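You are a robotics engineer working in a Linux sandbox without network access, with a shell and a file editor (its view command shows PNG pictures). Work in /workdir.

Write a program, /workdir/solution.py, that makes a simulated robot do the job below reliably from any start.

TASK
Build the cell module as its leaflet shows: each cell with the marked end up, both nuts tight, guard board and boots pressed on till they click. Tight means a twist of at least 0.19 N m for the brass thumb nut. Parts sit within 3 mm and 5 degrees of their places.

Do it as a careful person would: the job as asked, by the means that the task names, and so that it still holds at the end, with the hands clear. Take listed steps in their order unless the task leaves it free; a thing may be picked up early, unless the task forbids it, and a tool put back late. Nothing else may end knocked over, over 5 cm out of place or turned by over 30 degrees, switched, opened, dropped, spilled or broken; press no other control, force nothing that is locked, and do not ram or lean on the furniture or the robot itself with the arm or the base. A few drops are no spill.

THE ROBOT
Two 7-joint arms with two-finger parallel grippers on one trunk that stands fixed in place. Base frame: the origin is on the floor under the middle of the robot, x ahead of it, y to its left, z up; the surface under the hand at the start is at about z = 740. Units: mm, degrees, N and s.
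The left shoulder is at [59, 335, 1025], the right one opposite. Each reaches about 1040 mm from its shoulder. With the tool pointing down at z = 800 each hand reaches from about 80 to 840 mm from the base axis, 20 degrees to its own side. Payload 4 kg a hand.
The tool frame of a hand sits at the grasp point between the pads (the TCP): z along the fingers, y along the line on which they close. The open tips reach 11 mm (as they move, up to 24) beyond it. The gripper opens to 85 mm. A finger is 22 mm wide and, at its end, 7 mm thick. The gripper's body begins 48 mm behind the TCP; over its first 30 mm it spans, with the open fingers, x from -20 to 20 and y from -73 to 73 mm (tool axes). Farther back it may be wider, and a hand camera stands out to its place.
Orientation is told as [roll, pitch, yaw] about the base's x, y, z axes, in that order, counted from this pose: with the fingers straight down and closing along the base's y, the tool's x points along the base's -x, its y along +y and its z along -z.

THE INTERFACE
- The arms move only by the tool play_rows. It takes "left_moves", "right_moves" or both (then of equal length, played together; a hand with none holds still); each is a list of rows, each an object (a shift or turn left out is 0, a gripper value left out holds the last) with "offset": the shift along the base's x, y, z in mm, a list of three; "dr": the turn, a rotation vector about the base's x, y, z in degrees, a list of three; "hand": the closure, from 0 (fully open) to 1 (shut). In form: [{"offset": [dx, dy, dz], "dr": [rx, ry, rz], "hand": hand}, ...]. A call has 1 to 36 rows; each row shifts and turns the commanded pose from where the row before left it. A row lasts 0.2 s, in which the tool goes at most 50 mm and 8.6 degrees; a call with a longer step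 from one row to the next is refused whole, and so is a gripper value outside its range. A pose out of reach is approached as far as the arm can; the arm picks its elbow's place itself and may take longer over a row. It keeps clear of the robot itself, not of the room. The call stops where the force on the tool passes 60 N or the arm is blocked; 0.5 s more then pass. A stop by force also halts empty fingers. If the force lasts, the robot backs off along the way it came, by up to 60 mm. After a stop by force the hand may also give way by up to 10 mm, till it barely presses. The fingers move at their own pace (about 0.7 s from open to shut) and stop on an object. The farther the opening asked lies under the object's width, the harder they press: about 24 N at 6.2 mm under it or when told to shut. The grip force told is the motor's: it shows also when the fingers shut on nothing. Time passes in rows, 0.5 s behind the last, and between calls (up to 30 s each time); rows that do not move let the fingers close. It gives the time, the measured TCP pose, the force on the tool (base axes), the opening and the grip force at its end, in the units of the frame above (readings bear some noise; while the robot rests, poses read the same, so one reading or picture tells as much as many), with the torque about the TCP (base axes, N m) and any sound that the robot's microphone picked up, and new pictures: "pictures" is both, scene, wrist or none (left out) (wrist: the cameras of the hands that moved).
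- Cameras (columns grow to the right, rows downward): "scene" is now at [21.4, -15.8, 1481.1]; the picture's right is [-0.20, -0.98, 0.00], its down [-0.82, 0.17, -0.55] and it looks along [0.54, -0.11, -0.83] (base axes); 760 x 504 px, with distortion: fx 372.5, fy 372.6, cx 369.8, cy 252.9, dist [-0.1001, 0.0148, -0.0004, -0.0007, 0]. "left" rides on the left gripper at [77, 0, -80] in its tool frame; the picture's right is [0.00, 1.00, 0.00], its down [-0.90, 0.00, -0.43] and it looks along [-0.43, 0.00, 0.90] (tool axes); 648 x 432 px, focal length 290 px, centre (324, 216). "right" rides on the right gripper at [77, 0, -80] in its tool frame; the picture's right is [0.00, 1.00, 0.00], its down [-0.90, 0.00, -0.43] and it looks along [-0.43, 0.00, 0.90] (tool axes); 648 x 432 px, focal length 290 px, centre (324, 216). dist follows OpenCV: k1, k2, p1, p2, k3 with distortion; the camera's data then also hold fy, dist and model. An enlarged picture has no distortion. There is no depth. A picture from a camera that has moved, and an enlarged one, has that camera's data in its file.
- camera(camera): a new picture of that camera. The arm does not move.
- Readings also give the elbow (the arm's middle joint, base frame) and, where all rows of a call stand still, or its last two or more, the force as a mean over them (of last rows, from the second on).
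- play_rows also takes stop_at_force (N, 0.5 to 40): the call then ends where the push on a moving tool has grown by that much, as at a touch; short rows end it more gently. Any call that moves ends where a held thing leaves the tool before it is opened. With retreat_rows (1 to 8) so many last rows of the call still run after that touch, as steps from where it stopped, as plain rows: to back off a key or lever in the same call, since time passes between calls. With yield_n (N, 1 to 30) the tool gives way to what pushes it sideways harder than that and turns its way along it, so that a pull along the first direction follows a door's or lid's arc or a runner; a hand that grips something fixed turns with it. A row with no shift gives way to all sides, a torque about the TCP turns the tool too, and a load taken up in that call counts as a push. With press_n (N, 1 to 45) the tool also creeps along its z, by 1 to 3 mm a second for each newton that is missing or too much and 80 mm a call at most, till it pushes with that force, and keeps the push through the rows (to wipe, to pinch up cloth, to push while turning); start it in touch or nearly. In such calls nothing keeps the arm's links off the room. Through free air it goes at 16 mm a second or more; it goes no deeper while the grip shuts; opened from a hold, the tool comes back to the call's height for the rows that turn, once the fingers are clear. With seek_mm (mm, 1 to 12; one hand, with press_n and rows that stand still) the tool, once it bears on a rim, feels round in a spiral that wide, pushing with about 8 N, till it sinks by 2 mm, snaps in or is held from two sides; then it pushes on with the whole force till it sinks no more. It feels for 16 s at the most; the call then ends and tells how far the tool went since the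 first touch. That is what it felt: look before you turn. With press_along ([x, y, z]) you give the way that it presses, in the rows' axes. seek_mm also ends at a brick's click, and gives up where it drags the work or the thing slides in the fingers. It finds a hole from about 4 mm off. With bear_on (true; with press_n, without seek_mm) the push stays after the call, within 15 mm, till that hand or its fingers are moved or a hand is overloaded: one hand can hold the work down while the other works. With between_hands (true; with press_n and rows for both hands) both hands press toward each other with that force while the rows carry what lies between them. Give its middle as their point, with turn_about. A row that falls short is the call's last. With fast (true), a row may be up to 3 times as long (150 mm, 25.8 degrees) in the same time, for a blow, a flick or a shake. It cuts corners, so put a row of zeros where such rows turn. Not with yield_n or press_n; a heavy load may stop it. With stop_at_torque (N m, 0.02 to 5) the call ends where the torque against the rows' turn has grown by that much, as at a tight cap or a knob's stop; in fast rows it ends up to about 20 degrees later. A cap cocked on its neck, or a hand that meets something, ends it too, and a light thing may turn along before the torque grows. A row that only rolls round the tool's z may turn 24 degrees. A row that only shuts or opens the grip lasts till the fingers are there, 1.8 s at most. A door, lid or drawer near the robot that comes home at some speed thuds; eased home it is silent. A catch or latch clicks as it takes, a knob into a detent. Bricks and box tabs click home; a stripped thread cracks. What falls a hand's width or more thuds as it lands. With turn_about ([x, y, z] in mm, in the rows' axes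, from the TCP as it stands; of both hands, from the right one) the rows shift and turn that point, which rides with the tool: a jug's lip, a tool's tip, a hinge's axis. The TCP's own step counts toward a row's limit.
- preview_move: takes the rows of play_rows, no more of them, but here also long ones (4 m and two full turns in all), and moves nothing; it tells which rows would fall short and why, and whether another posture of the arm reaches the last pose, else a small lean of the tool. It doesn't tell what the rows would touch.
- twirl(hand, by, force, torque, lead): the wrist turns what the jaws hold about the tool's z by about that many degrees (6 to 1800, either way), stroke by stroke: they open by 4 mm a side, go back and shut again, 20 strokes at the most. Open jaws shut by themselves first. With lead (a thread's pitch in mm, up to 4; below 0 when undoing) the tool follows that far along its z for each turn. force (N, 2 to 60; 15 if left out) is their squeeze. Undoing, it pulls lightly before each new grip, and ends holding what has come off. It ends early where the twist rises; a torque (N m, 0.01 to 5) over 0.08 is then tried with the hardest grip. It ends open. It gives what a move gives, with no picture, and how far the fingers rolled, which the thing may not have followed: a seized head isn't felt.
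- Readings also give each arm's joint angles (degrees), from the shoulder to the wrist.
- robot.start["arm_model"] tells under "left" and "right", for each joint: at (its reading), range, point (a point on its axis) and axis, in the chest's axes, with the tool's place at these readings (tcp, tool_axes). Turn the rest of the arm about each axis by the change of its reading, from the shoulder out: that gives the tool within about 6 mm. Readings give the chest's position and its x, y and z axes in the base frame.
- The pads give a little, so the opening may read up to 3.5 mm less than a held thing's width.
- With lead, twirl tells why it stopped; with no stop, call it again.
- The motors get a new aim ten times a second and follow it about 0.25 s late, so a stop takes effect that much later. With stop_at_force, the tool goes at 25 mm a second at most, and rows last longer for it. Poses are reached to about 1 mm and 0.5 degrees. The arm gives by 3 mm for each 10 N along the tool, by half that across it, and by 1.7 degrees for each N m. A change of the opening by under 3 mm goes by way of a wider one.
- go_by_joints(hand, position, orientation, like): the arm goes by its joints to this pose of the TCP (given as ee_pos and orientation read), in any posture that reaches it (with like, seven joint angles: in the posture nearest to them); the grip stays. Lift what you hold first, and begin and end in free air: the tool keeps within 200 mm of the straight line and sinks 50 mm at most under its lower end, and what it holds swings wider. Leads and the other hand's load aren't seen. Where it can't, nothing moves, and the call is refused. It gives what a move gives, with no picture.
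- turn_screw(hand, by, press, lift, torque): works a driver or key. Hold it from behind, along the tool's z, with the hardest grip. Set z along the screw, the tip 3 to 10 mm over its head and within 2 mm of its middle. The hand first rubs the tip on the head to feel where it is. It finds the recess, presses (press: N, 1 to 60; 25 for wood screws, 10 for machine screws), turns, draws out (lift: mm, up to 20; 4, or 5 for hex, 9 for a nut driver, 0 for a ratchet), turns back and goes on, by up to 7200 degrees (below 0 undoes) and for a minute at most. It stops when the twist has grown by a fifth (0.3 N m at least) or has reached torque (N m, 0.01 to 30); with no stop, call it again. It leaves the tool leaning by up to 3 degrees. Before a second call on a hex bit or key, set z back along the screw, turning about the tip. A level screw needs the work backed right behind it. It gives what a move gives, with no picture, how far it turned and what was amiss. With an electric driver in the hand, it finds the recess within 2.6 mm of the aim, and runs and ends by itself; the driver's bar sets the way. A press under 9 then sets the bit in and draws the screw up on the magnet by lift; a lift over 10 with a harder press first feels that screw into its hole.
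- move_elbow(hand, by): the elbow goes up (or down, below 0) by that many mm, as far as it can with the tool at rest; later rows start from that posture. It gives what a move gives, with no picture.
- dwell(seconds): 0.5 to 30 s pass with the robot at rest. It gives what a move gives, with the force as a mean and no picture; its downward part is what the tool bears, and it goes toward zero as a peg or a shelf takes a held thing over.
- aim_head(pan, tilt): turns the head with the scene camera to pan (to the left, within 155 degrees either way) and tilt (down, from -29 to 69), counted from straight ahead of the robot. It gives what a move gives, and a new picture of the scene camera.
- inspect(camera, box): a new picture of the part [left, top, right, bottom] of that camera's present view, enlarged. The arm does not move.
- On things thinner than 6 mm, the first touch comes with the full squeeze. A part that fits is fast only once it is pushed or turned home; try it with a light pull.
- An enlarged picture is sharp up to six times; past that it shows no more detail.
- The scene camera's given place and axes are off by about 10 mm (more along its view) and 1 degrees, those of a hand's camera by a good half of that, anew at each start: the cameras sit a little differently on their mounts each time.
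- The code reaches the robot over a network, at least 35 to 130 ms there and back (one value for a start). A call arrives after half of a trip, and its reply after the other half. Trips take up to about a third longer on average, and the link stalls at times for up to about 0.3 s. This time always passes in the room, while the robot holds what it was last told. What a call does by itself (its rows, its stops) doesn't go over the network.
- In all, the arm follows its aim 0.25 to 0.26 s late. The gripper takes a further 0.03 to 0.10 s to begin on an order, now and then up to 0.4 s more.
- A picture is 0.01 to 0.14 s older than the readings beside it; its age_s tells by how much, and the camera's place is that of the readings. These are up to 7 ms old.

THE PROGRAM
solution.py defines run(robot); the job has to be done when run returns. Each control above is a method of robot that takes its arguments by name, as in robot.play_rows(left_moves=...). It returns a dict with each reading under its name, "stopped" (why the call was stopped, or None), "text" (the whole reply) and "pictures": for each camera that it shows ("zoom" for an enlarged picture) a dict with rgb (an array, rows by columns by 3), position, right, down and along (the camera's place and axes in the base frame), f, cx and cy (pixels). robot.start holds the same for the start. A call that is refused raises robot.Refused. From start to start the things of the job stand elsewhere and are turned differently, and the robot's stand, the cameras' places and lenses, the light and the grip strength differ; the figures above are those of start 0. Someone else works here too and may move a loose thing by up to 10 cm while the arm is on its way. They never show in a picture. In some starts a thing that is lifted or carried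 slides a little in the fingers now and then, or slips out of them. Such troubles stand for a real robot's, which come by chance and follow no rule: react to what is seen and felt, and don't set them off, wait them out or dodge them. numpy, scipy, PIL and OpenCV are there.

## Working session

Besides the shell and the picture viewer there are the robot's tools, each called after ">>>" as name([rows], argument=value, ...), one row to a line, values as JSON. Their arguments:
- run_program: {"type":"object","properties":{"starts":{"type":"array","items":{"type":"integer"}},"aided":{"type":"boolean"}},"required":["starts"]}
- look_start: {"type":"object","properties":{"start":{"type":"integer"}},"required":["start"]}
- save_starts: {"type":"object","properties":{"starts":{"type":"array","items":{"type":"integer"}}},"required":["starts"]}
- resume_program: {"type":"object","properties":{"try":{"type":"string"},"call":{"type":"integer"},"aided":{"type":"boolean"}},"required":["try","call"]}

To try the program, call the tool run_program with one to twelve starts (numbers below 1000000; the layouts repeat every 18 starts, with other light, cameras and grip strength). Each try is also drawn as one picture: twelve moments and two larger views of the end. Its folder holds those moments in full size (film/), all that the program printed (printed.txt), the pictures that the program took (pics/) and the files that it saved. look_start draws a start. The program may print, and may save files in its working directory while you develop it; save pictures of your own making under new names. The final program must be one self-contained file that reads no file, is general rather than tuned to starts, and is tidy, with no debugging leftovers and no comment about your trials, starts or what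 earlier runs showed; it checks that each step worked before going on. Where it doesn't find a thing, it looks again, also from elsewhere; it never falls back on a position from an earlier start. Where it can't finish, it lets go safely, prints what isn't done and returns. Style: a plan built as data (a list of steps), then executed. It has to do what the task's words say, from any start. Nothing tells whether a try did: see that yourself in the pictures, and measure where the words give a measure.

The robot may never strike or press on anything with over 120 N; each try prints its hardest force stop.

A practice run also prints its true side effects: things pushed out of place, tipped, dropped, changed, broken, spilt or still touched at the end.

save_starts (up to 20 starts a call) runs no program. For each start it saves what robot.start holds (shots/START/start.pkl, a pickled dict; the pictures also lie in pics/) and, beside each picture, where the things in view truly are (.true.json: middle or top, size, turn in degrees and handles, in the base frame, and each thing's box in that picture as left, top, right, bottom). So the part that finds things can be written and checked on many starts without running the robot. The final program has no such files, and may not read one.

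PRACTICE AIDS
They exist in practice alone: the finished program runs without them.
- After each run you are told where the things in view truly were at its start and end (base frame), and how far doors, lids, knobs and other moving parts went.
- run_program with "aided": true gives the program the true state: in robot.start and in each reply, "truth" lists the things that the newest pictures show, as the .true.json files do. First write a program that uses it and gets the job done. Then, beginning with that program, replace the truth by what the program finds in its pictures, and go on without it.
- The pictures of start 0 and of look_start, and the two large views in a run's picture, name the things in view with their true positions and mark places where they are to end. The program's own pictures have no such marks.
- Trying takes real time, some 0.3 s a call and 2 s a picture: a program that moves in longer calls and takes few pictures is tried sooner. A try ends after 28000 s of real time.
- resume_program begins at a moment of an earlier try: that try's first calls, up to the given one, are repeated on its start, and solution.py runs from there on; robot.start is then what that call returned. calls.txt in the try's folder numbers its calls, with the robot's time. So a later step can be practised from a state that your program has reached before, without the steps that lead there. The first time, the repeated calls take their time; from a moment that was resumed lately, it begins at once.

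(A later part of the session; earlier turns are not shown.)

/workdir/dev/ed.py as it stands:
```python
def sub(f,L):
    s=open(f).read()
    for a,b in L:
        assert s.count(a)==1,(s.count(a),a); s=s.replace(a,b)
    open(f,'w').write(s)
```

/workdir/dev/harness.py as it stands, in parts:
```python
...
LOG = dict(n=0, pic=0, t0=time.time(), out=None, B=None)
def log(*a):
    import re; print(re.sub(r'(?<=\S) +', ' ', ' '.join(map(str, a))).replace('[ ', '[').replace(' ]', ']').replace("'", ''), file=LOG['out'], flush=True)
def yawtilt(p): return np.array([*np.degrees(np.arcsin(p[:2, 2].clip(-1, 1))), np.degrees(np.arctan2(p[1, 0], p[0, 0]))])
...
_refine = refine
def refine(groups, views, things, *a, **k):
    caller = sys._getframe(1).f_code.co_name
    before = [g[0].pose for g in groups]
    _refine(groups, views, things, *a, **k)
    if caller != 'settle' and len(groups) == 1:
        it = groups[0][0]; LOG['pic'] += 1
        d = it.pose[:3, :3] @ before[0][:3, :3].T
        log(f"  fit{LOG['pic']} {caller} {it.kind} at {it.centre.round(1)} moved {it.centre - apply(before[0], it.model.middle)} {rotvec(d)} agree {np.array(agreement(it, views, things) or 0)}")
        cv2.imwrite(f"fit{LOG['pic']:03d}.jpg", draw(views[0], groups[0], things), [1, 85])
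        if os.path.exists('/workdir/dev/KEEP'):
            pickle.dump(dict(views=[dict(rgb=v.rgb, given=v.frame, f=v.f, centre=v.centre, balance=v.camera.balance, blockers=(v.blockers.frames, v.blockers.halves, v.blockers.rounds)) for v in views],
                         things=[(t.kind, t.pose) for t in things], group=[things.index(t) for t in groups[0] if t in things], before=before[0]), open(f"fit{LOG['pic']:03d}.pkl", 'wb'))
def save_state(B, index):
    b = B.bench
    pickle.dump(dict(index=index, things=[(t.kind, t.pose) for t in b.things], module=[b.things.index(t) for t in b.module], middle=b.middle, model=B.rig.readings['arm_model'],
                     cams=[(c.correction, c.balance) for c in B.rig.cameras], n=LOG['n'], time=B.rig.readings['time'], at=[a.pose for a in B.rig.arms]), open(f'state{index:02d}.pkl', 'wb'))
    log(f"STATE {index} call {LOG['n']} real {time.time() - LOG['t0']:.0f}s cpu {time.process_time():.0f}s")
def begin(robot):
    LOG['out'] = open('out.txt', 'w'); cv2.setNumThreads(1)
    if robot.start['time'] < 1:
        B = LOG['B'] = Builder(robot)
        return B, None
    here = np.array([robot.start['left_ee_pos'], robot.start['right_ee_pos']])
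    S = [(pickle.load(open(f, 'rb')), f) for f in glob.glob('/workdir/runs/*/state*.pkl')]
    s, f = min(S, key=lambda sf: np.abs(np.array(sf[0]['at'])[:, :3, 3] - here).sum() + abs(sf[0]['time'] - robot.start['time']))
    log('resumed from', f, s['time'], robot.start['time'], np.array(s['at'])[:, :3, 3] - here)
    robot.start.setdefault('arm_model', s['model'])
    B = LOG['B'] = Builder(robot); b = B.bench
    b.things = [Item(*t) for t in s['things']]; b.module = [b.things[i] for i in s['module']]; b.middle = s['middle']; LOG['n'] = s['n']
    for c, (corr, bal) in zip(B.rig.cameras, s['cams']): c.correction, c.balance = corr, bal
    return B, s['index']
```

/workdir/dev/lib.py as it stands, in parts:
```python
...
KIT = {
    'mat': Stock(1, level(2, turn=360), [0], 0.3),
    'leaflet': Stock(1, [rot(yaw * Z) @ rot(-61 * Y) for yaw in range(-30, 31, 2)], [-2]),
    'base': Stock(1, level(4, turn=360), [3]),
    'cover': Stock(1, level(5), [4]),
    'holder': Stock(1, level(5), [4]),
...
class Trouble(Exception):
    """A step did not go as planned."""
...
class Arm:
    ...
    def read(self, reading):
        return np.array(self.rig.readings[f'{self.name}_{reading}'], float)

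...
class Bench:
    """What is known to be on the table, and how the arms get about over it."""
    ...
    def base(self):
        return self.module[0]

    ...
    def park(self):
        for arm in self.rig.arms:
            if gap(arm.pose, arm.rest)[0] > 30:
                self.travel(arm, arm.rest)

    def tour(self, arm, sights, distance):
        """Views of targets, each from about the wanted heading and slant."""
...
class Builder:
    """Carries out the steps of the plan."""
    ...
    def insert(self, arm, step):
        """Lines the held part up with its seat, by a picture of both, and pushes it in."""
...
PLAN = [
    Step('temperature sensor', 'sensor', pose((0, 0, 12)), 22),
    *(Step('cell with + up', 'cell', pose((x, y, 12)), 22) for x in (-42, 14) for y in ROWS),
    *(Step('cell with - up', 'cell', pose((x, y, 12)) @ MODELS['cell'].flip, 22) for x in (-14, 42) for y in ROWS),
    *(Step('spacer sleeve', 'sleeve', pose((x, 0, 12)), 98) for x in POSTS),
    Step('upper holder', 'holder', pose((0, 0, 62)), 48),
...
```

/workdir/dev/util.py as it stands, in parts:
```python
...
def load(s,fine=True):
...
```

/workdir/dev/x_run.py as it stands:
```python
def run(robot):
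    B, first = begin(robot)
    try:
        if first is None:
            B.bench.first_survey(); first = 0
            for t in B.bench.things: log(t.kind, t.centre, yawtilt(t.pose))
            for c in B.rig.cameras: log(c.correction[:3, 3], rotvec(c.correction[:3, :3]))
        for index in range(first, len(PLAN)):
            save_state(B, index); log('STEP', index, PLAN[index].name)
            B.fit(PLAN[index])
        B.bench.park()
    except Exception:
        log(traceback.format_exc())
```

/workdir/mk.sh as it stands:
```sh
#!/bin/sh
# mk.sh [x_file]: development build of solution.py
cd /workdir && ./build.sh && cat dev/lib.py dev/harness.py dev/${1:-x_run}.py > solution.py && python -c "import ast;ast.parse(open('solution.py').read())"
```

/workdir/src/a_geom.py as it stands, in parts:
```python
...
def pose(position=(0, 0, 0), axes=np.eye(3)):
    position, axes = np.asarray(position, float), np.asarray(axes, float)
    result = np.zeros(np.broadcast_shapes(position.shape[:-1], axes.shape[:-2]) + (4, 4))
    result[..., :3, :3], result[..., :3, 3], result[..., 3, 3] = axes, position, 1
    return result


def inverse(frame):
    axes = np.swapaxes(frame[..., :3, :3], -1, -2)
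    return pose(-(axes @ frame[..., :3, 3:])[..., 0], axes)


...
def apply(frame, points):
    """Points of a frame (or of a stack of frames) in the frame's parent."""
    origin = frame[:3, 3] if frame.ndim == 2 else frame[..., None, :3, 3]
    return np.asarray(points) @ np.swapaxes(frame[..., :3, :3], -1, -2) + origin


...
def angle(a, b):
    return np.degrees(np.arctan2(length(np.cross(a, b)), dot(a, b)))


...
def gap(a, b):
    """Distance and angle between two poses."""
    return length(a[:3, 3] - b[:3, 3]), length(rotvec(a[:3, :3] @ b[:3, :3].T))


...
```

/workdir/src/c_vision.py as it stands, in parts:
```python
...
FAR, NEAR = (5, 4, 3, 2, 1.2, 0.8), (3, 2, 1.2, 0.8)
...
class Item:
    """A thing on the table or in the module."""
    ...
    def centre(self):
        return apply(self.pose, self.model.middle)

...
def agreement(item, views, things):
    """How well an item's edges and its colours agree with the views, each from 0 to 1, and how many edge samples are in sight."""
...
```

```bash
cd /workdir && python - <<'E'
import sys; sys.path.insert(0,'dev')
from ed import sub
s=open('dev/harness.py').read()
s=s[:s.index('def begin(robot)')]
s=s.replace("np.array(agreement(it, views, things) or 0)","np.array(agreement(it, views, things))")
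s=s.replace("if os.path.exists('/workdir/dev/KEEP'):","if os.path.exists('/workdir/dev/KEEP') and len(views) == 1:")
s=s.replace("and len(groups) == 1:","and len(groups) == 1 and views:")
s+='''def dump_views(views):
    return [dict(rgb=v.rgb, given=v.frame, f=v.f, centre=v.centre, balance=v.camera.balance, blockers=(v.blockers.frames, v.blockers.halves, v.blockers.rounds)) for v in views]
_print = print
def print(*a, **k):
    _print(*a, **k)
    if not k: log('PRINT', *a)
_take_stock = Bench.take_stock
def take_stock(self, finder, suspect=None, **k):
    before = list(self.things)
    pickle.dump(dict(views=dump_views(finder.views), things=[(t.kind, t.pose) for t in before], group=[before.index(t) for t in self.module], before=dict(corner=finder.corner, size=finder.size, suspect=before.index(suspect) if suspect in before else None, options=k)), open(f"stock{LOG['n']:04d}.pkl", 'wb'))
    _take_stock(self, finder, suspect, **k)
    f = lambda ts: [f'{t.kind}{t.centre.round(0)}{angle(t.pose[:3, 2], Z):.0f}' for t in ts]
    log('STOCK', LOG['n'], len(finder.views), 'gone', f(t for t in before if t not in self.things), 'new', f(t for t in self.things if t not in before) if before else '', 'missing', list(filter(self.missing, KIT)), 'LOST' * int(self.module_lost))
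Bench.take_stock = take_stock
_fit_module = Bench.fit_module
def fit_module(self, views, *a):
    _fit_module(self, views, *a)
    e, _, n = np.array([agreement(item, views, self.things) for item in self.module]).T
    log(f'  module edges {e @ n / max(n.sum(), 1):.2f} of {n.sum():.0f}')
Bench.fit_module = fit_module
_grip = Builder.grip
def grip(self, m):
    t = m.item.pose @ m.pick; g = m.goal @ m.place
    log(f"MOVE {m.item.kind}{m.item.centre.round(0)}{angle(m.item.pose[:3, 2], Z):.0f} {m.cost:.0f}{m.arm.name[0]} w{m.grip.width} d{m.grip.depth} {angle(t[:3,2],-Z):.0f}/{angle(g[:3,2],-Z):.0f} to {m.goal[:3, 3].round(0)}")
    _grip(self, m)
Builder.grip = grip
_carry_out = Builder.carry_out
def carry_out(self, step):
    index = [s is step for s in PLAN].index(True)
    if index < len(self.bench.module) - 1: return
    if index > LOG.get('last', 99): raise Trouble('enough')
    save_state(self, index); log('STEP', index, step.name)
    _carry_out(self, step)
Builder.carry_out = carry_out
_init = Builder.__init__
def init(self, robot):
    LOG['B'] = self; LOG['resume'] = None
    if robot.start['time'] >= 1:
        here = np.array([robot.start['left_ee_pos'], robot.start['right_ee_pos']])
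        S = [(pickle.load(open(f, 'rb')), f) for f in glob.glob('/workdir/runs/*/state*.pkl')]
        s, f = min(S, key=lambda sf: np.abs(np.array(sf[0]['at'])[:, :3, 3] - here).sum() + abs(sf[0]['time'] - robot.start['time']))
        log('resumed from', f, s['time'], robot.start['time']); robot.start.setdefault('arm_model', s['model']); LOG['resume'] = s
    _init(self, robot)
Builder.__init__ = init
_first_survey = Bench.first_survey
def first_survey(b):
    s = LOG['resume']
    if s:
        b.things = [Item(*t) for t in s['things']]; b.module = [b.things[i] for i in s['module']]; b.middle = s['middle']; LOG['n'] = s['n']
        for c, (corr, bal) in zip(b.rig.cameras, s['cams']): c.correction, c.balance = corr, bal
    else:
        _first_survey(b)
        for t in b.things: log(t.kind, t.centre, yawtilt(t.pose))
Bench.first_survey = first_survey
_run = run
def run(robot):
    LOG['out'] = open('out.txt', 'w'); cv2.setNumThreads(1)
    try:
        _run(robot); after(LOG['B'])
    except Exception:
        log('CRASH', traceback.format_exc())
    log(f"END real {time.time() - LOG['t0']:.0f}s cpu {time.process_time():.0f}s")
def after(B):
    b = B.bench; arm = B.rig.arms[int(b.base.centre[1] < 0)]
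    views = b.tour(arm, [(b.base.pose[:3, 3] + 60 * Z, h, 40) for h in (0, -90, 180, 90)], 280)
    for t in B.rig.readings.get('truth') or []: log('TRUE', t['name'], apply(inverse(b.base.pose), t['centre']).round(1), t['tilt'])
    for t in b.module[-5:]: _refine([[t]], views, b.things, FAR, (3, 3, 3, .1, .1, .1))
    log('FINAL', *[f'{t.kind}{(inverse(b.base.pose) @ t.pose)[:3, 3].round(1)}' for t in b.module[-5:]])
    cv2.imwrite('final.jpg', np.hstack([v.rgb[:, :, ::-1] for v in views]))
    b.park()
'''
open('dev/harness.py','w').write(s)
open('dev/x_run.py','w').write('')
E
cat > sm <<'E'
#!/bin/sh
# sm run: summary of each try
for d in /workdir/runs/$1*; do echo "== ${d##*/}"; awk '/^STEP/{s=$2} /^(PRINT|CRASH|END|FINAL)/||(/^STOCK/&&!/new missing \[\]/)||/seek_mm|heard: [^s]/{print s": "$0}' $d/out.txt | cut -c1-${W:-190} | head -${N:-14}; done
E
chmod +x sm
./mk.sh; df -h /workdir | tail -1; du -sh runs
```

```text
/dev/vda        252G  3.2G   78G   4% /
1.8G	runs
```

>>> run_program(starts=[36,39,40,41,44,47,49,53], aided=true)

```text
start 36: the program ran to its end; ended at 1754 s after 681 calls; force stops 0; side effects: none; picture: runs/020_start36/film.png
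truly, at the start (base frame, mm): module base middle [408.0, -58.0, 798.0], turned -165.0 degrees; temperature sensor middle [546.0, 96.0, 769.0], turned 177.0 degrees; teal cell middle [415.0, 150.0, 775.0], turned 172.0 degrees; teal cell middle [616.0, 150.0, 781.0], turned 137.0 degrees; teal cell middle [510.0, 150.0, 781.0], turned -176.0 degrees; teal cell middle [669.0, 205.0, 781.0], turned -129.0 degrees; teal cell middle [563.0, 150.0, 781.0], turned -82.0 degrees; teal cell middle [616.0, 205.0, 781.0], turned -35.0 degrees; teal cell middle [563.0, 205.0, 781.0], turned 12.0 degrees; teal cell middle [669.0, 150.0, 781.0], turned 59.0 degrees; spacer sleeve middle [360.0, -305.0, 765.0], turned 24.0 degrees; spacer sleeve middle [686.0, -346.0, 765.0], turned -119.0 degrees; upper cell holder middle [737.0, 15.0, 760.0], turned -90.0 degrees; copper bus plate middle [635.0, 50.0, 757.0], turned -90.0 degrees; copper bus plate middle [635.0, -35.0, 757.0], turned -90.0 degrees; clamp cover middle [737.0, -200.0, 764.0], turned -90.0 degrees
truly, at the end (base frame, mm): module base middle [408.0, -59.0, 798.0], turned -165.0 degrees; temperature sensor middle [408.0, -58.0, 778.0], turned -146.0 degrees; teal cell middle [399.0, -83.0, 790.0], turned -151.0 degrees; teal cell middle [389.0, -42.0, 790.0], turned -66.0 degrees; teal cell middle [415.0, -35.0, 791.0], turned -173.0 degrees; teal cell middle [426.0, -75.0, 791.0], turned 102.0 degrees; teal cell middle [443.0, -28.0, 791.0], turned 18.0 degrees; teal cell middle [454.0, -68.0, 791.0], turned 60.0 degrees; teal cell middle [361.0, -49.0, 789.0], turned -80.0 degrees; teal cell middle [372.0, -90.0, 789.0], turned -121.0 degrees; spacer sleeve middle [478.0, -40.0, 782.0], turned 18.0 degrees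; spacer sleeve middle [338.0, -77.0, 778.0], turned -48.0 degrees; upper cell holder middle [407.0, -59.0, 820.0], turned -165.0 degrees; copper bus plate middle [434.0, -52.0, 827.0], turned 14.0 degrees; copper bus plate middle [379.0, -66.0, 825.0], turned 15.0 degrees; clamp cover middle [406.0, -59.0, 835.0], turned 15.0 degrees
cell with - up: the cell slipped out of the fingers
bus plate: the plate does not go in
bus plate: the plate slipped out of the fingers
bus plate: the left arm fell short by 587 mm (stopped in row 1 (left hand): the held thing left the tool; the commanded pose is now the measured one)
clamp cover: the cover is not seen in its seat
The module is built.

start 39: the program ran to its end; ended at 1360 s after 513 calls; force stops 0; side effects: none; picture: runs/020_start39/film.png
truly, at the start (base frame, mm): module base middle [419.0, -110.0, 798.0], turned -45.0 degrees; temperature sensor middle [563.0, 4.0, 769.0], turned -13.0 degrees; teal cell middle [425.0, 91.0, 750.0], turned -90.0 degrees; teal cell middle [616.0, 40.0, 781.0], turned 137.0 degrees; teal cell middle [510.0, 39.0, 781.0], turned -176.0 degrees; teal cell middle [669.0, 95.0, 781.0], turned -129.0 degrees; teal cell middle [563.0, 40.0, 781.0], turned -82.0 degrees; teal cell middle [616.0, 95.0, 781.0], turned -35.0 degrees; teal cell middle [563.0, 95.0, 781.0], turned 12.0 degrees; teal cell middle [669.0, 40.0, 781.0], turned 59.0 degrees; spacer sleeve middle [435.0, -380.0, 747.0], turned -77.0 degrees; spacer sleeve middle [668.0, -362.0, 771.0], turned 22.0 degrees; upper cell holder middle [738.0, -94.0, 760.0], turned -90.0 degrees; copper bus plate middle [636.0, -60.0, 757.0], turned -90.0 degrees; copper bus plate middle [637.0, -145.0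, 757.0], turned -90.0 degrees; clamp cover middle [757.0, -344.0, 764.0], turned -95.0 degrees
truly, at the end (base frame, mm): module base middle [419.0, -110.0, 798.0], turned -45.0 degrees; temperature sensor middle [419.0, -110.0, 778.0], turned 43.0 degrees; teal cell middle [444.0, -105.0, 791.0], turned -61.0 degrees; teal cell middle [414.0, -135.0, 791.0], turned 138.0 degrees; teal cell middle [395.0, -115.0, 790.0], turned 55.0 degrees; teal cell middle [464.0, -125.0, 792.0], turned 150.0 degrees; teal cell middle [374.0, -95.0, 789.0], turned -29.0 degrees; teal cell middle [404.0, -65.0, 789.0], turned -96.0 degrees; teal cell middle [424.0, -86.0, 790.0], turned -88.0 degrees; teal cell middle [434.0, -154.0, 792.0], turned -18.0 degrees; spacer sleeve middle [368.0, -59.0, 778.0], turned 123.0 degrees; upper cell holder middle [418.0, -109.0, 820.0], turned -45.0 degrees; copper bus plate middle [438.0, -128.0, 827.0], turned -46.0 degrees; copper bus plate middle [398.0, -89.0, 826.0], turned -45.0 degrees; clamp cover middle [418.0, -109.0, 835.0], turned 135.0 degrees; brass thumb nut middle [469.0, -160.0, 852.0], turned -88.0 degrees
upper holder: the right arm fell short by 79 mm (out of reach)
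The module is built.

start 40: the program ran to its end; ended at 1601 s after 624 calls; force stops 0; side effects: none; picture: runs/020_start40/film.png
truly, at the start (base frame, mm): module base middle [464.0, -118.0, 798.0], turned -21.0 degrees; temperature sensor middle [486.0, 26.0, 746.0], turned 100.0 degrees; teal cell middle [545.0, 140.0, 781.0], turned -169.0 degrees; teal cell middle [632.0, 7.0, 781.0], turned -118.0 degrees; teal cell middle [560.0, 50.0, 781.0], turned -176.0 degrees; teal cell middle [719.0, 105.0, 781.0], turned -129.0 degrees; teal cell middle [588.0, 4.0, 781.0], turned -72.0 degrees; teal cell middle [666.0, 105.0, 781.0], turned -35.0 degrees; teal cell middle [613.0, 105.0, 781.0], turned 12.0 degrees; teal cell middle [719.0, 50.0, 781.0], turned 59.0 degrees; spacer sleeve middle [657.0, -425.0, 771.0], turned -120.0 degrees; spacer sleeve middle [475.0, -304.0, 765.0], turned -64.0 degrees; upper cell holder middle [796.0, -93.0, 760.0], turned 86.0 degrees; copper bus plate middle [685.0, -50.0, 757.0], turned -90.0 degrees; copper bus plate middle [685.0, -135.0, 757.0], turned -90.0 degrees; clamp cover middle [787.0, -300.0, 764.0], turned -90.0 degrees
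truly, at the end (base frame, mm): module base middle [463.0, -118.0, 798.0], turned -21.0 degrees; temperature sensor middle [463.0, -118.0, 778.0], turned -177.0 degrees; teal cell middle [483.0, -103.0, 791.0], turned -138.0 degrees; teal cell middle [431.0, -83.0, 789.0], turned -166.0 degrees; teal cell middle [442.0, -132.0, 790.0], turned -111.0 degrees; teal cell middle [494.0, -152.0, 791.0], turned -123.0 degrees; teal cell middle [416.0, -122.0, 789.0], turned -158.0 degrees; teal cell middle [468.0, -142.0, 791.0], turned -21.0 degrees; teal cell middle [457.0, -93.0, 790.0], turned 157.0 degrees; teal cell middle [509.0, -113.0, 791.0], turned 129.0 degrees; spacer sleeve middle [396.0, -92.0, 778.0], turned -59.0 degrees; spacer sleeve middle [530.0, -144.0, 782.0], turned -42.0 degrees; upper cell holder middle [462.0, -118.0, 820.0], turned -21.0 degrees; copper bus plate middle [489.0, -128.0, 827.0], turned -21.0 degrees; copper bus plate middle [436.0, -107.0, 825.0], turned -21.0 degrees; clamp cover middle [462.0, -117.0, 835.0], turned -21.0 degrees
bus plate: the plate does not go in
bus plate: the plate does not go in
The module is built.

start 41: the program ran to its end; ended at 1478 s after 562 calls; force stops 0; side effects: none; picture: runs/020_start41/film.png
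truly, at the start (base frame, mm): module base middle [514.0, -15.0, 799.0], turned -173.0 degrees; temperature sensor middle [765.0, 241.0, 769.0], turned -60.0 degrees; teal cell middle [562.0, 239.0, 781.0], turned 164.0 degrees; teal cell middle [702.0, 99.0, 781.0], turned -89.0 degrees; teal cell middle [560.0, 150.0, 781.0], turned -176.0 degrees; teal cell middle [719.0, 205.0, 781.0], turned -129.0 degrees; teal cell middle [595.0, 109.0, 781.0], turned 35.0 degrees; teal cell middle [666.0, 205.0, 781.0], turned -35.0 degrees; teal cell middle [613.0, 205.0, 781.0], turned 12.0 degrees; teal cell middle [719.0, 150.0, 781.0], turned 59.0 degrees; spacer sleeve middle [427.0, -159.0, 765.0], turned 3.0 degrees; spacer sleeve middle [869.0, -166.0, 747.0], turned -97.0 degrees; upper cell holder middle [787.0, 15.0, 760.0], turned -90.0 degrees; copper bus plate middle [685.0, 50.0, 757.0], turned -90.0 degrees; copper bus plate middle [685.0, -35.0, 757.0], turned -90.0 degrees; clamp cover middle [787.0, -200.0, 764.0], turned -90.0 degrees
truly, at the end (base frame, mm): module base middle [514.0, -15.0, 799.0], turned -175.0 degrees; temperature sensor middle [514.0, -15.0, 779.0], turned 144.0 degrees; teal cell middle [558.0, -32.0, 792.0], turned 133.0 degrees; teal cell middle [502.0, -37.0, 791.0], turned -143.0 degrees; teal cell middle [526.0, 8.0, 791.0], turned 68.0 degrees; teal cell middle [470.0, 3.0, 790.0], turned 37.0 degrees; teal cell middle [554.0, 10.0, 792.0], turned 99.0 degrees; teal cell middle [498.0, 5.0, 791.0], turned -68.0 degrees; teal cell middle [530.0, -34.0, 791.0], turned 129.0 degrees; teal cell middle [474.0, -39.0, 790.0], turned -126.0 degrees; spacer sleeve middle [586.0, -7.0, 783.0], turned -51.0 degrees; spacer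 sleeve middle [442.0, -21.0, 779.0], turned 53.0 degrees; upper cell holder middle [513.0, -14.0, 820.0], turned -175.0 degrees; copper bus plate middle [486.0, -18.0, 826.0], turned 5.0 degrees; copper bus plate middle [541.0, -12.0, 828.0], turned 6.0 degrees; clamp cover middle [513.0, -15.0, 835.0], turned 5.0 degrees
bus plate: the plate does not go in
The module is built.

start 44: the program ran to its end; ended at 1539 s after 615 calls; force stops 0; side effects: none; picture: runs/020_start44/film.png
truly, at the start (base frame, mm): module base middle [472.0, -75.0, 798.0], turned 1.0 degrees; temperature sensor middle [491.0, 50.0, 763.0], turned 147.0 degrees; teal cell middle [445.0, 194.0, 775.0], turned 72.0 degrees; teal cell middle [690.0, 156.0, 781.0], turned 86.0 degrees; teal cell middle [560.0, 200.0, 781.0], turned -176.0 degrees; teal cell middle [719.0, 255.0, 781.0], turned -129.0 degrees; teal cell middle [616.0, 153.0, 781.0], turned -135.0 degrees; teal cell middle [666.0, 255.0, 781.0], turned -35.0 degrees; teal cell middle [613.0, 255.0, 781.0], turned 12.0 degrees; teal cell middle [719.0, 200.0, 781.0], turned 59.0 degrees; spacer sleeve middle [836.0, -126.0, 771.0], turned 96.0 degrees; spacer sleeve middle [668.0, -265.0, 771.0], turned 120.0 degrees; upper cell holder middle [787.0, 65.0, 760.0], turned -90.0 degrees; copper bus plate middle [685.0, 100.0, 757.0], turned -90.0 degrees; copper bus plate middle [685.0, 15.0, 757.0], turned -90.0 degrees; clamp cover middle [787.0, -150.0, 764.0], turned -90.0 degrees
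truly, at the end (base frame, mm): module base middle [472.0, -75.0, 798.0], turned 1.0 degrees; temperature sensor middle [472.0, -75.0, 778.0], turned 166.0 degrees; teal cell middle [486.0, -54.0, 791.0], turned -22.0 degrees; teal cell middle [430.0, -55.0, 789.0], turned -120.0 degrees; teal cell middle [459.0, -97.0, 790.0], turned 127.0 degrees; teal cell middle [514.0, -96.0, 791.0], turned -121.0 degrees; teal cell middle [430.0, -97.0, 789.0], turned -66.0 degrees; teal cell middle [486.0, -96.0, 791.0], turned 164.0 degrees; teal cell middle [457.0, -54.0, 790.0], turned -142.0 degrees; teal cell middle [514.0, -54.0, 791.0], turned 171.0 degrees; spacer sleeve middle [545.0, -74.0, 782.0], turned -99.0 degrees; spacer sleeve middle [401.0, -77.0, 778.0], turned -4.0 degrees; upper cell holder middle [471.0, -75.0, 820.0], turned -179.0 degrees; copper bus plate middle [442.0, -76.0, 825.0], turned -179.0 degrees; copper bus plate middle [499.0, -74.0, 827.0], turned 1.0 degrees; clamp cover middle [470.0, -76.0, 835.0], turned 1.0 degrees
bus plate: the plate does not go in
The module is built.

start 47: the program ran to its end; ended at 1738 s after 693 calls; force stops 0; side effects: none; picture: runs/020_start47/film.png
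truly, at the start (base frame, mm): module base middle [575.0, 10.0, 801.0], turned -90.0 degrees; temperature sensor middle [568.0, 258.0, 760.0], turned 96.0 degrees; teal cell middle [390.0, 140.0, 775.0], turned 23.0 degrees; teal cell middle [666.0, 200.0, 781.0], turned 137.0 degrees; teal cell middle [560.0, 200.0, 781.0], turned -176.0 degrees; teal cell middle [719.0, 255.0, 781.0], turned -129.0 degrees; teal cell middle [604.0, 160.0, 781.0], turned -11.0 degrees; teal cell middle [666.0, 255.0, 781.0], turned -35.0 degrees; teal cell middle [613.0, 255.0, 781.0], turned 12.0 degrees; teal cell middle [719.0, 200.0, 781.0], turned 59.0 degrees; spacer sleeve middle [749.0, -56.0, 771.0], turned -15.0 degrees; spacer sleeve middle [473.0, -51.0, 747.0], turned 100.0 degrees; upper cell holder middle [787.0, 65.0, 760.0], turned -90.0 degrees; copper bus plate middle [685.0, 100.0, 757.0], turned -90.0 degrees; copper bus plate middle [685.0, 15.0, 757.0], turned -90.0 degrees; clamp cover middle [806.0, -210.0, 764.0], turned -80.0 degrees
truly, at the end (base frame, mm): module base middle [575.0, 10.0, 801.0], turned -90.0 degrees; temperature sensor middle [575.0, 10.0, 781.0], turned 56.0 degrees; teal cell middle [596.0, -4.0, 793.0], turned 167.0 degrees; teal cell middle [554.0, -4.0, 793.0], turned 144.0 degrees; teal cell middle [554.0, -32.0, 793.0], turned 166.0 degrees; teal cell middle [596.0, 24.0, 793.0], turned -165.0 degrees; teal cell middle [596.0, 52.0, 793.0], turned 35.0 degrees; teal cell middle [554.0, 52.0, 793.0], turned -39.0 degrees; teal cell middle [554.0, 24.0, 793.0], turned -38.0 degrees; teal cell middle [596.0, -32.0, 793.0], turned 67.0 degrees; spacer sleeve middle [575.0, 82.0, 783.0], turned -79.0 degrees; spacer sleeve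 middle [575.0, -62.0, 783.0], turned -47.0 degrees; upper cell holder middle [575.0, 10.0, 822.0], turned 90.0 degrees; copper bus plate middle [575.0, 38.0, 829.0], turned -90.0 degrees; copper bus plate middle [575.0, -18.0, 829.0], turned 89.0 degrees; clamp cover middle [575.0, 10.0, 837.0], turned -90.0 degrees
spacer sleeve: the sleeve is not seen in its seat
bus plate: the plate does not go in
bus plate: the plate does not go in
The module is built.

start 49: the program ran to its end; ended at 1688 s after 586 calls; force stops 0; side effects: none; picture: runs/020_start49/film.png
truly, at the start (base frame, mm): module base middle [442.0, -21.0, 799.0], turned -156.0 degrees; temperature sensor middle [805.0, 74.0, 763.0], turned -173.0 degrees; teal cell middle [281.0, 145.0, 775.0], turned -82.0 degrees; teal cell middle [599.0, -68.0, 781.0], turned 24.0 degrees; teal cell middle [510.0, 200.0, 781.0], turned -176.0 degrees; teal cell middle [669.0, 255.0, 781.0], turned -129.0 degrees; teal cell middle [563.0, 200.0, 781.0], turned -82.0 degrees; teal cell middle [616.0, 255.0, 781.0], turned -35.0 degrees; teal cell middle [563.0, 255.0, 781.0], turned 12.0 degrees; teal cell middle [669.0, 200.0, 781.0], turned 59.0 degrees; spacer sleeve middle [679.0, -293.0, 765.0], turned -137.0 degrees; spacer sleeve middle [466.0, -251.0, 771.0], turned 126.0 degrees; upper cell holder middle [737.0, 65.0, 760.0], turned -90.0 degrees; copper bus plate middle [635.0, 100.0, 757.0], turned -90.0 degrees; copper bus plate middle [635.0, 15.0, 757.0], turned -90.0 degrees; clamp cover middle [737.0, -150.0, 764.0], turned -90.0 degrees
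truly, at the end (base frame, mm): module base middle [442.0, -21.0, 799.0], turned -156.0 degrees; temperature sensor middle [443.0, -21.0, 779.0], turned 45.0 degrees; teal cell middle [438.0, -46.0, 790.0], turned -175.0 degrees; teal cell middle [489.0, -23.0, 792.0], turned 122.0 degrees; teal cell middle [395.0, -19.0, 789.0], turned -59.0 degrees; teal cell middle [446.0, 3.0, 791.0], turned -1.0 degrees; teal cell middle [472.0, 15.0, 792.0], turned 60.0 degrees; teal cell middle [421.0, -8.0, 790.0], turned 44.0 degrees; teal cell middle [413.0, -58.0, 790.0], turned -99.0 degrees; teal cell middle [464.0, -35.0, 791.0], turned 40.0 degrees; spacer sleeve middle [377.0, -50.0, 778.0], turned 150.0 degrees; spacer sleeve middle [508.0, 8.0, 783.0], turned 171.0 degrees; upper cell holder middle [441.0, -21.0, 820.0], turned -156.0 degrees; copper bus plate middle [467.0, -10.0, 827.0], turned -156.0 degrees; copper bus plate middle [415.0, -33.0, 826.0], turned -156.0 degrees; clamp cover middle [441.0, -21.0, 835.0], turned 24.0 degrees
red boot: the right hand has met something
red boot: there is no way to grip the red boot
red boot: there is no way to grip the red boot
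red boot: there is no way to grip the red boot
red boot: there is no way to grip the red boot
red boot: there is no way to grip the red boot
Stopped: 6 attempts at the red boot have failed. Not done: red boot, black boot.

start 53: the program ran to its end; ended at 1481 s after 655 calls; force stops 0; side effects: none; picture: runs/020_start53/film.png
truly, at the start (base frame, mm): module base middle [505.0, -41.0, 798.0], turned -73.0 degrees; temperature sensor middle [725.0, 109.0, 769.0], turned -64.0 degrees; teal cell middle [561.0, 231.0, 781.0], turned -30.0 degrees; teal cell middle [683.0, 54.0, 781.0], turned 87.0 degrees; teal cell middle [610.0, 150.0, 781.0], turned -176.0 degrees; teal cell middle [769.0, 205.0, 781.0], turned -129.0 degrees; teal cell middle [667.0, 11.0, 781.0], turned 86.0 degrees; teal cell middle [716.0, 205.0, 781.0], turned -35.0 degrees; teal cell middle [663.0, 205.0, 781.0], turned 12.0 degrees; teal cell middle [769.0, 150.0, 781.0], turned 59.0 degrees; spacer sleeve middle [491.0, -320.0, 765.0], turned -79.0 degrees; spacer sleeve middle [665.0, -237.0, 771.0], turned -139.0 degrees; upper cell holder middle [837.0, 15.0, 760.0], turned -90.0 degrees; copper bus plate middle [735.0, 50.0, 757.0], turned -90.0 degrees; copper bus plate middle [735.0, -35.0, 757.0], turned -90.0 degrees; clamp cover middle [837.0, -200.0, 764.0], turned -90.0 degrees
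truly, at the end (base frame, mm): module base middle [505.0, -41.0, 798.0], turned -73.0 degrees; temperature sensor middle [506.0, -41.0, 778.0], turned 15.0 degrees; teal cell middle [473.0, -7.0, 789.0], turned -130.0 degrees; teal cell middle [530.0, -48.0, 791.0], turned -154.0 degrees; teal cell middle [481.0, -34.0, 790.0], turned 156.0 degrees; teal cell middle [498.0, -88.0, 791.0], turned 152.0 degrees; teal cell middle [489.0, -61.0, 790.0], turned -178.0 degrees; teal cell middle [513.0, 5.0, 789.0], turned -47.0 degrees; teal cell middle [522.0, -21.0, 790.0], turned -113.0 degrees; teal cell middle [538.0, -75.0, 791.0], turned 12.0 degrees; spacer sleeve middle [527.0, -111.0, 782.0], turned -95.0 degrees; spacer sleeve middle [484.0, 27.0, 778.0], turned 18.0 degrees; upper cell holder middle [505.0, -41.0, 820.0], turned -73.0 degrees; copper bus plate middle [736.0, 47.0, 757.0], turned -90.0 degrees; copper bus plate middle [737.0, -36.0, 757.0], turned -90.0 degrees; clamp cover middle [837.0, -200.0, 764.0], turned -90.0 degrees
bus plate: the plate does not go in
bus plate: the plate does not go in
bus plate: the plate does not go in
bus plate: the plate does not go in
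bus plate: the plate does not go in
bus plate: the plate does not go in
Stopped: 6 attempts at the bus plate have failed. Not done: bus plate, bus plate, clamp cover, thumb nut, thumb nut, guard board, red boot, black boot.
```

```bash
cd /workdir
grep -h "^FINAL\|^END" runs/020*/out.txt; W=170 ./lg 020_start53 12 | head -32
```

```text
FINAL nut[-72.1 -0.5 99.9] nut[71.9 -0.4 99.9] board[-0.3 -0.5 104.1] red boot[100.2 -26.7 16.2] black boot[-101.3 -25.9 15.9]
END real 1766s cpu 150s
FINAL nut[-72.4 -0.4 99.3] nut[72.1 -0.3 99.3] board[-0.7 0.2 103.6] red boot[101.3 -26. 15.] black boot[-101.2 -26.4 15.]
END real 1346s cpu 115s
FINAL nut[-72.7 -0.4 99.6] nut[71.5 -0.5 99.5] board[-0. -0. 103.8] red boot[100.5 -26.4 15.] black boot[-101.5 -26.1 15.4]
END real 1700s cpu 126s
FINAL nut[-72.5 0.2 99.3] nut[71.9 0.2 99.6] board[-0.9 0.4 103.9] red boot[100.8 -25.8 15.2] black boot[-101.1 -25.9 15.1]
END real 1490s cpu 121s
FINAL nut[-72.2 0.4 99.1] nut[72.2 0.1 99.1] board[-0.5 -0.4 103.6] red boot[101.1 -25.9 14.4] black boot[-101.6 -26.8 15.8]
END real 1548s cpu 125s
FINAL nut[-72.5 -0.3 99.5] nut[71.7 0.1 99.6] board[0.1 0.2 104.2] red boot[101. -26. 16.1] black boot[-101.4 -26.3 15.6]
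END real 1733s cpu 156s
FINAL plate[28.6 0.4 82.6] cover[-0. -0.1 73.8] nut[-71.8 0.3 99.6] nut[72.1 0.4 100.] board[-0. 0.1 104.1]
END real 1532s cpu 207s
FINAL cell[41.8 -21. 81.6] cell[41.8 21. 81.5] sleeve[-72.2 -0.1 12.5] sleeve[72. -0.2 12.9] holder[0.2 -0. 61.9]
END real 1371s cpu 154s
STEP 12 bus plate
MOVE plate[735. 50. 757.]1 40l w56 d3.5 11/10 to [496. -14. 830.]
  #310 t611 r 18 [-104.5 -466.5 204.] F [-0.4 -0.4 0.] w77.4 
  #311 t618 l 30 [334.3 -450. -252.] F [-0.1 -0.1 -0.4] w65.6 
  fit63 grip plate at [734.9 50.3 757.1] moved [0.2 0.35 0.] [-0. 0. 0.06] agree [0.76 0.99 107.]
  #313 t620 l 6 [2.8 -0.6 -25.5] {stop_at_force: 6} F [0. 0.3 0.5] w65.6 
  #314 t622 l 6 [-0.6 0.1 -29.3] {stop_at_force: 6} F [-0.1 0.3 0.7] w65.6 
  #315 t623 l 4 [0. 0. 0.] {press_n: 3} F [-0. -0.3 -0.1] w65.6 
  #316 t625 l 3 [0. 0. 0.] F [-0.2 -0.1 0.2] w56.0 
  #317 t626 l 5 [0. 0. 25.] F [-0.3 0.1 -0.5] w56.0 L[-21.3 247. 34.8][2. -0.8 163.1] 
  #318 t634 l 31 [-239.7 -71.1 90.] F [-0.2 0.1 -0.3] w56.0 L[-26. -0.7 129.1][-0.2 0.1 0.] 
  fit64 measure_load plate at [494.5 -13.9 872.8] moved [-0.81 0.94 -0.2] [0.97 0.32 0.01] agree [0.8 0.81 107.]
  fit65 fit_module base at [505.2 -41.7 798.9] moved [0.45 -0.44 -0.02] [0. 0. -0.01] agree [0.39 0.64 39.]
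  module edges 0.63 of 750
  #321 t636 l 4 [1.7 0.2 -28.9] F [0.2 -0.2 -0.6] w56.0 L[-28. -0.3 99.3][0.2 0.2 -0.4] 
  #322 t637 l 3 [0.3 0.1 -4.3] F [0. -0.2 -0.3] w56.0 L[-29.3 0.3 94.1][-0. -0.3 0.1] 
  #323 t638 l 4 [0. 0. 0.] {press_n: 8} F [-1.1 1. 4.8] w56.0 L[-28.5 -0. 89.7][-0.2 -0.1 0.] 
  #324 t640 l 4 [0. 0. 0.] {press_n: 8} F [-1.7 1.8 8.] w56.0 L[-28.4 0. 89.7][-0.1 -0.1 0.] 
  #325 t641 l 4 [-0.3 0.3 -0.] {press_n: 12} F [-3.1 2.4 11.5] w56.0 L[-28.2 0.1 89.6][-0.2 0. 0.] 
  #326 t658 l 4 [-0.6 0.4 -0.] {press_n: 12, seek_mm: 3} F [0. -0.1 7.6] w56.0 L[-30. -2.2 89.1][-0.4 -1. -1.8] {the left tool went since the first touch: [-3.4, 0.7, -0.
  #327 t659 l 5 [-0.3 0.4 17.9] F [-0.2 0.3 -0.1] w56.0 L[-30.2 -5.1 102.][-0. -0.2 -1.2] 
  #328 t660 l 3 [2.5 0.8 5.] F [0.2 0.3 -0.2] w56.0 L[-29.6 -2.3 106.6][-0.5 -1.1 -1.7] 
  fit66 measure_load plate at [493.5 -12.8 850.4] moved [0. -0. -0.] [0.1 0.04 -0.] agree [0.81 0.93 107.]
  fit67 fit_module base at [505.3 -41.4 798.9] moved [0.06 0.28 -0.02] [0. 0. 0.29] agree [0.46 0.62 48.]
  module edges 0.61 of 591
  #331 t662 l 3 [3.2 -0.8 -6.6] F [0.2 -0.1 -0.7] w56.0 L[-28.5 0.4 99.2][0.1 0. -0.4] 
  #332 t663 l 3 [-0.2 -0.7 -4.2] F [0.1 0.2 -0.7] w56.0 L[-27.4 -0.2 95.5][0.1 0. 0.1] 
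  #333 t665 l 4 [0. 0. 0.] {press_n: 8} F [-0.8 0.7 4.1] w56.0 L[-26.9 -0.2 89.8][-0.2 0.1 0.1] 
  #334 t666 l 4 [0. 0. 0.] {press_n: 8} F [-1.2 1.4 7.4] w56.0 L[-26.4 0.2 89.7][-0.1 0. 0.1] 
  #335 t668 l 4 [-0.2 0.2 -0.] {press_n: 12} F [-1.8 2.2 11.4] w56.0 L[-26.4 0.5 89.5][-0.3 -0.1 0.1] 
  #336 t684 l 4 [-0.3 0.4 -0.] {press_n: 12, seek_mm: 3} F [-1.2 0.4 7.5] w56.0 L[-25.7 -5.2 90.][-0. -0.3 0.2] {the left tool went since the first touch: [-5.0, -2.5, 0.
  #337 t686 l 5 [-0.3 0.4 17.] F [-0.1 0. -0.5] w56.0 L[-27.3 -6.4 101.9][0.1 -0.2 -0.6] 
```

```bash
cd /workdir && for s in 36 40 41 44 47; do ./lg 020_start$s 12 14| awk '/^MOVE/{print} /press_n: 12}/&&!d{print; d=1} /^MOVE/{d=0}' | cut -c1-100; done | head -24;  W=150 ./lg 020_start36 12 15 | grep -B7 -A7 "plate slipped"; grep -h "^STOCK" runs/020_start36/out.txt | cut -c1-200; grep -B3 -h "not seen in its seat" runs/020*/out.txt
```

```text
MOVE plate[635. -35. 757.]0 27r w56 d3.5 12/10 to [435. -52. 831.]
  #360 t730 r 4 [-0.3 -0.2 -0.] {press_n: 12} F [-2.8 -1.3 11.] w55.8 L[-29.4 -1.8 89.3][0.5 0.5 -0.
MOVE plate[635. 50. 757.]1 28l w56 d3.5 11/10 to [435. -51. 831.]
MOVE plate[636. 50. 758.]0 29l w56 d3.5 12/14 to [435. -51. 831.]
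MOVE plate[634. -34. 757.]1 31r w56 d3.5 11/10 to [380. -66. 829.]
MOVE plate[685. -135. 757.]0 27r w56 d3.5 12/10 to [437. -108. 830.]
  #323 t638 r 4 [0. 0. 0.] {press_n: 12} F [-1.6 -1.4 11.] w56.1 L[-28.5 0.3 89.2][0. 0.3 0.1] 
MOVE plate[687. -135. 757.]1 27r w56 d3.5 13/10 to [437. -107. 830.]
MOVE plate[685. -50. 757.]1 28r w56 d3.5 13/10 to [489. -128. 831.]
  #389 t787 r 4 [0. 0. 0.] {press_n: 12} F [-1.8 -0.5 10.6] w55.8 L[28. 1.2 89.3][-0.2 -0.3 -0.1] 
MOVE plate[685. -50. 757.]0 28r w56 d3.5 12/10 to [490. -128. 831.]
  #450 t942 r 4 [-0.3 -0.2 -0.] {press_n: 12} F [-1.6 -1.1 11.2] w56.2 L[29.1 0.7 89.8][0. -0. -0.2]
MOVE plate[685. -35. 757.]0 28r w56 d3.5 12/11 to [541. -11. 832.]
MOVE plate[685. 50. 757.]1 28l w56 d3.5 12/11 to [486. -18. 831.]
  #349 t700 l 4 [-0.2 0.2 -0.] {press_n: 12} F [-2. 1.5 11.] w55.7 L[27. 0.3 89.6][0.5 -0.1 -0.1] 
MOVE plate[686. 51. 758.]0 28l w56 d3.5 12/13 to [486. -19. 831.]
MOVE plate[685. 100. 758.]1 28l w56 d3.5 11/10 to [444. -76. 830.]
  #344 t673 l 4 [-0.3 0.3 -0.] {press_n: 12} F [-1.7 2. 10.8] w55.8 L[-27.8 0.2 88.9][-0.4 -0.4 0.3]
MOVE plate[685. 15. 757.]1 28l w56 d3.5 11/10 to [499. -75. 832.]
  #365 t705 l 4 [-0.3 0.2 -0.] {press_n: 12} F [-2.2 1.2 11.3] w55.9 L[27.6 -0.7 90.3][-0.5 -0.6 -0.
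MOVE plate[685. 15. 758.]1 29l w56 d3.5 12/14 to [499. -75. 832.]
MOVE plate[685. 100. 757.]1 28l w56 d3.5 12/12 to [575. 38. 833.]
MOVE plate[685. 15. 757.]1 40l w56 d3.5 11/12 to [576. -18. 833.]
  #387 t741 l 4 [0. 0. 0.] {press_n: 12} F [-1.4 1. 10.2] w55.8 L[28.3 -0.3 89.9][-0.2 0.1 0.1] 
  fit80 grip plate at [635.1 50.3 757.1] moved [0.17 0.12 -0.] [-0. -0. -0.02] agree [0.73 1. 107.]
  #411 t875 l 6 [-0.7 -0.9 -27.1] {stop_at_force: 6} F [0.2 0.5 0.2] w66.2 
  #412 t876 l 6 [-0.6 1. -27.7] {stop_at_force: 6} F [0.3 -0.3 -0.2] w66.2 
  #413 t877 l 1 [0.5 -1.3 -0.1] {stop_at_force: 6} F [-0.7 -1.4 -1.3] w66.2 
  #414 t878 l 4 [0. 0. 0.] {press_n: 3} F [-0. -0.1 0.1] w66.2 
  #415 t880 l 3 [0. 0. 0.] F [-0.2 -0.4 0.2] w55.8 
  #416 t881 l 5 [0. 0. 25.] F [-0.3 0.1 0.3] w47.2 L[-246.1 -48. 30.7][-1.2 0.8 75.3] 
PRINT bus plate: the plate slipped out of the fingers
  #417 t883 l 21 [-235.2 451.9 290.8] F [-0.2 -0.5 2.] w47.2 STOP stopped in row 1 (left hand): the held thing left the tool; the commanded pose is no
PRINT bus plate: the left arm fell short by 587 mm (stopped in row 1 (left hand): the held thing left the tool; the commanded pose is now the measured
  #418 t888 l 21 [-235.6 452.4 289.5] F [-0.3 0.1 0.3] w47.2 
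  #419 t893 l 20 [175.4 -453.3 -111.1] F [0. -0.5 -0.] w84.9 
  #420 t894 l 3 [3.7 -3.3 1.7] F [0.1 0.3 -0.] w84.9 
  #422 t903 l 36 [25.1 26.3 3.2] F [-0.9 -0.4 0.6] w84.9 
  #423 t904 l 6 [1.5 1.5 0.2] F [-0.2 -0. 0.] w84.9 
STOCK 39 18 gone [] new missing [] 
STOCK 191 10 gone [cell[435. -0. 873.]175] new [cell[466. 64. 781.]180] missing [] 
STOCK 406 10 gone [] new [] missing [] 
STOCK 444 10 gone [] new [] missing [] 
STOCK 533 10 gone [] new [] missing [] 
  fit97 fit_module base at [408.5 -58.3 798.3] moved [-0.8 1.13 0.] [-0. -0. -0.78] agree [0.69 0.61 151.]
  module edges 0.53 of 275
  fit98 watch cover at [408.1 -59.6 834.3] moved [-0.19 0.19 -0.15] [-0.03 -0.02 0.3] agree [0.3 0.74 151.]
PRINT clamp cover: the cover is not seen in its seat
--
  fit54 fit_module base at [575.5 9.1 801.7] moved [-0.02 -0.16 -0.02] [0. 0. 0.14] agree [0.69 0.65 219.]
  module edges 0.59 of 1042
  fit55 watch sleeve at [575.6 -62.7 784.2] moved [0.17 0.04 0.68] [0. -0. -0.] agree [0.52 0.04 92.]
PRINT spacer sleeve: the sleeve is not seen in its seat
```

```bash
cd /workdir && W=150 ./lg 020_start39 11 12 | grep -B4 -A1 "fell short"; ./lg 020_start39 11 12 | grep MOVE;  W=170 ./lg 020_start49 18 | grep -v "w8[45]" | head -14; W=135 ./lg 020_start41 15 17 | grep "twirl\|fit_module\|watch" | sed 's/{by.*lead: 1.0}//; s/agree.*//' | tail -17
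```

```text
STEP 11 upper holder
MOVE holder[738. -94. 760.]0 28r w72 d9.5 0/2 to [420. -111. 806.]
  #287 t586 r 36 [224.4 66.5 55.] F [-0.7 -1. 0.5] w82.4 
  #288 t588 r 10 [27.2 8.1 -77.2] F [0.5 -0.1 0.6] w82.4 
PRINT upper holder: the right arm fell short by 79 mm (out of reach)
  #289 t595 r 28 [-326.7 -407.6 188.9] F [-0.3 -0.4 0.] w82.4 
MOVE holder[738. -94. 760.]0 28r w72 d9.5 0/2 to [420. -111. 806.]
MOVE holder[738. -94. 760.]0 27r w72 d9.5 0/2 to [420. -111. 806.]
STEP 18 red boot
MOVE red boot[663. -298. 748.]92 71r w18 d5.0 44/50 to [341. -38. 756.]
  #440 t1221 r 27 [231. -258.8 -119.5] F [-0.4 0.1 -0.7] w27.8 
  fit113 grip red boot at [662.8 -297.7 748.1] moved [-0.42 -0.1 0.] [0. 0. -1.22] agree [0.55 0.96 46.]
  #442 t1223 r 6 [-2.5 -0.9 -26.1] {stop_at_force: 6} F [0.3 -0.1 0.2] w27.8 
  #443 t1225 r 6 [-3.3 0.4 -28.3] {stop_at_force: 6} F [-0.3 -0.3 1.3] w27.8 
  #444 t1226 r 4 [0. 0. 0.] {press_n: 3} F [-0.9 -0.2 2.9] w27.5 
  #445 t1228 r 3 [0. 0. 0.] F [1.1 0.1 2.8] w16.8 
  #446 t1230 r 5 [0. 0. 25.] F [-0.1 -0.2 0.3] w16.8 L[-85.1 351.3 21.7][-21. -68.9 161.2] 
  #447 t1238 r 36 [-295.1 211.2 109.5] F [-1.3 0.8 0.2] w16.8 L[69.2 24.5 130.3][11.3 15.4 -29.] 
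  #448 t1241 r 11 [-47.6 34.1 -71.6] F [0.1 0.2 -0.6] w16.8 L[100.9 -25. 60.3][0.3 0.1 0.2] 
  fit114 measure_load red boot at [339.3 -39.4 810.4] moved [-0.39 -0.55 -0.43] [-0.18 -0.57 -0.01] agree [0.5 0.8 37.]
  fit115 fit_module base at [444. -21.1 799.1] moved [1.42 -0.05 -0.04] [0. -0. 0.35] agree [0.53 0.93 394.]
  module edges 0.43 of 815
  #478 t1184 r twirl  F [-0. -0.2 0.] w35.7 {fingers rolled: 540.0, strokes: 4}
  fit104 fit_module base at [515.4 -15. 799.6] moved [0.49 0.31 -0.] [0. -0. -0.49] 
  fit105 watch nut at [441.1 -23.1 852.9] moved [-0. 0.32 -0.71] [-0.02 -0.01 -0.] 
  #481 t1229 r twirl  F [0. 0.1 -0.2] w35.4 {fingers rolled: 540.0, strokes: 5}
  fit106 fit_module base at [515.1 -14.9 799.6] moved [-0.32 0.1 0.] [0. -0. -0.46] 
  fit107 watch nut at [442.5 -22.7 853.8] moved [-0.09 -0.01 0.85] [-0. -0.03 -0.] 
  #484 t1276 r twirl  F [-0. -0.2 -0.1] w35.7 {fingers rolled: 540.0, strokes: 5}
  fit108 fit_module base at [514.8 -14.8 799.6] moved [-0.3 0.05 0.] [0. -0. -0.28] 
  fit109 watch nut at [442.2 -22.1 852.3] moved [-0.03 -0.07 -1.49] [0. -0.02 0.] 
  #487 t1322 r twirl  F [0.3 0. 0.1] w35.4 {fingers rolled: 540.0, strokes: 5}
  fit110 fit_module base at [514.6 -14.6 799.6] moved [-0.2 0.23 0.] [0. -0. -0.32] 
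  fit111 watch nut at [441.9 -21.7 850.6] moved [-0.01 -0.04 -1.67] [0. -0.02 0.] 
  #490 t1336 r twirl  F [-0. -0.2 0.1] w35.6 STOP the twist at the wrist rose to the torque asked for
  fit112 fit_module base at [514.4 -14.3 799.6] moved [-0.26 0.3 -0.] [0. 0. -0.01] 
  fit113 watch nut at [441.7 -21. 850.3] moved [-0.05 -0.01 -0.28] [-0.01 -0.02 -0.] 
  fit114 fit_module base at [514.5 -14.6 799.6] moved [0.09 -0.23 -0.01] [0.01 0. 0.27] 
  fit115 watch nut at [441.3 -21. 849.8] moved [-0.13 -0.24 0.1] [0.01 -0.01 0.] 
```

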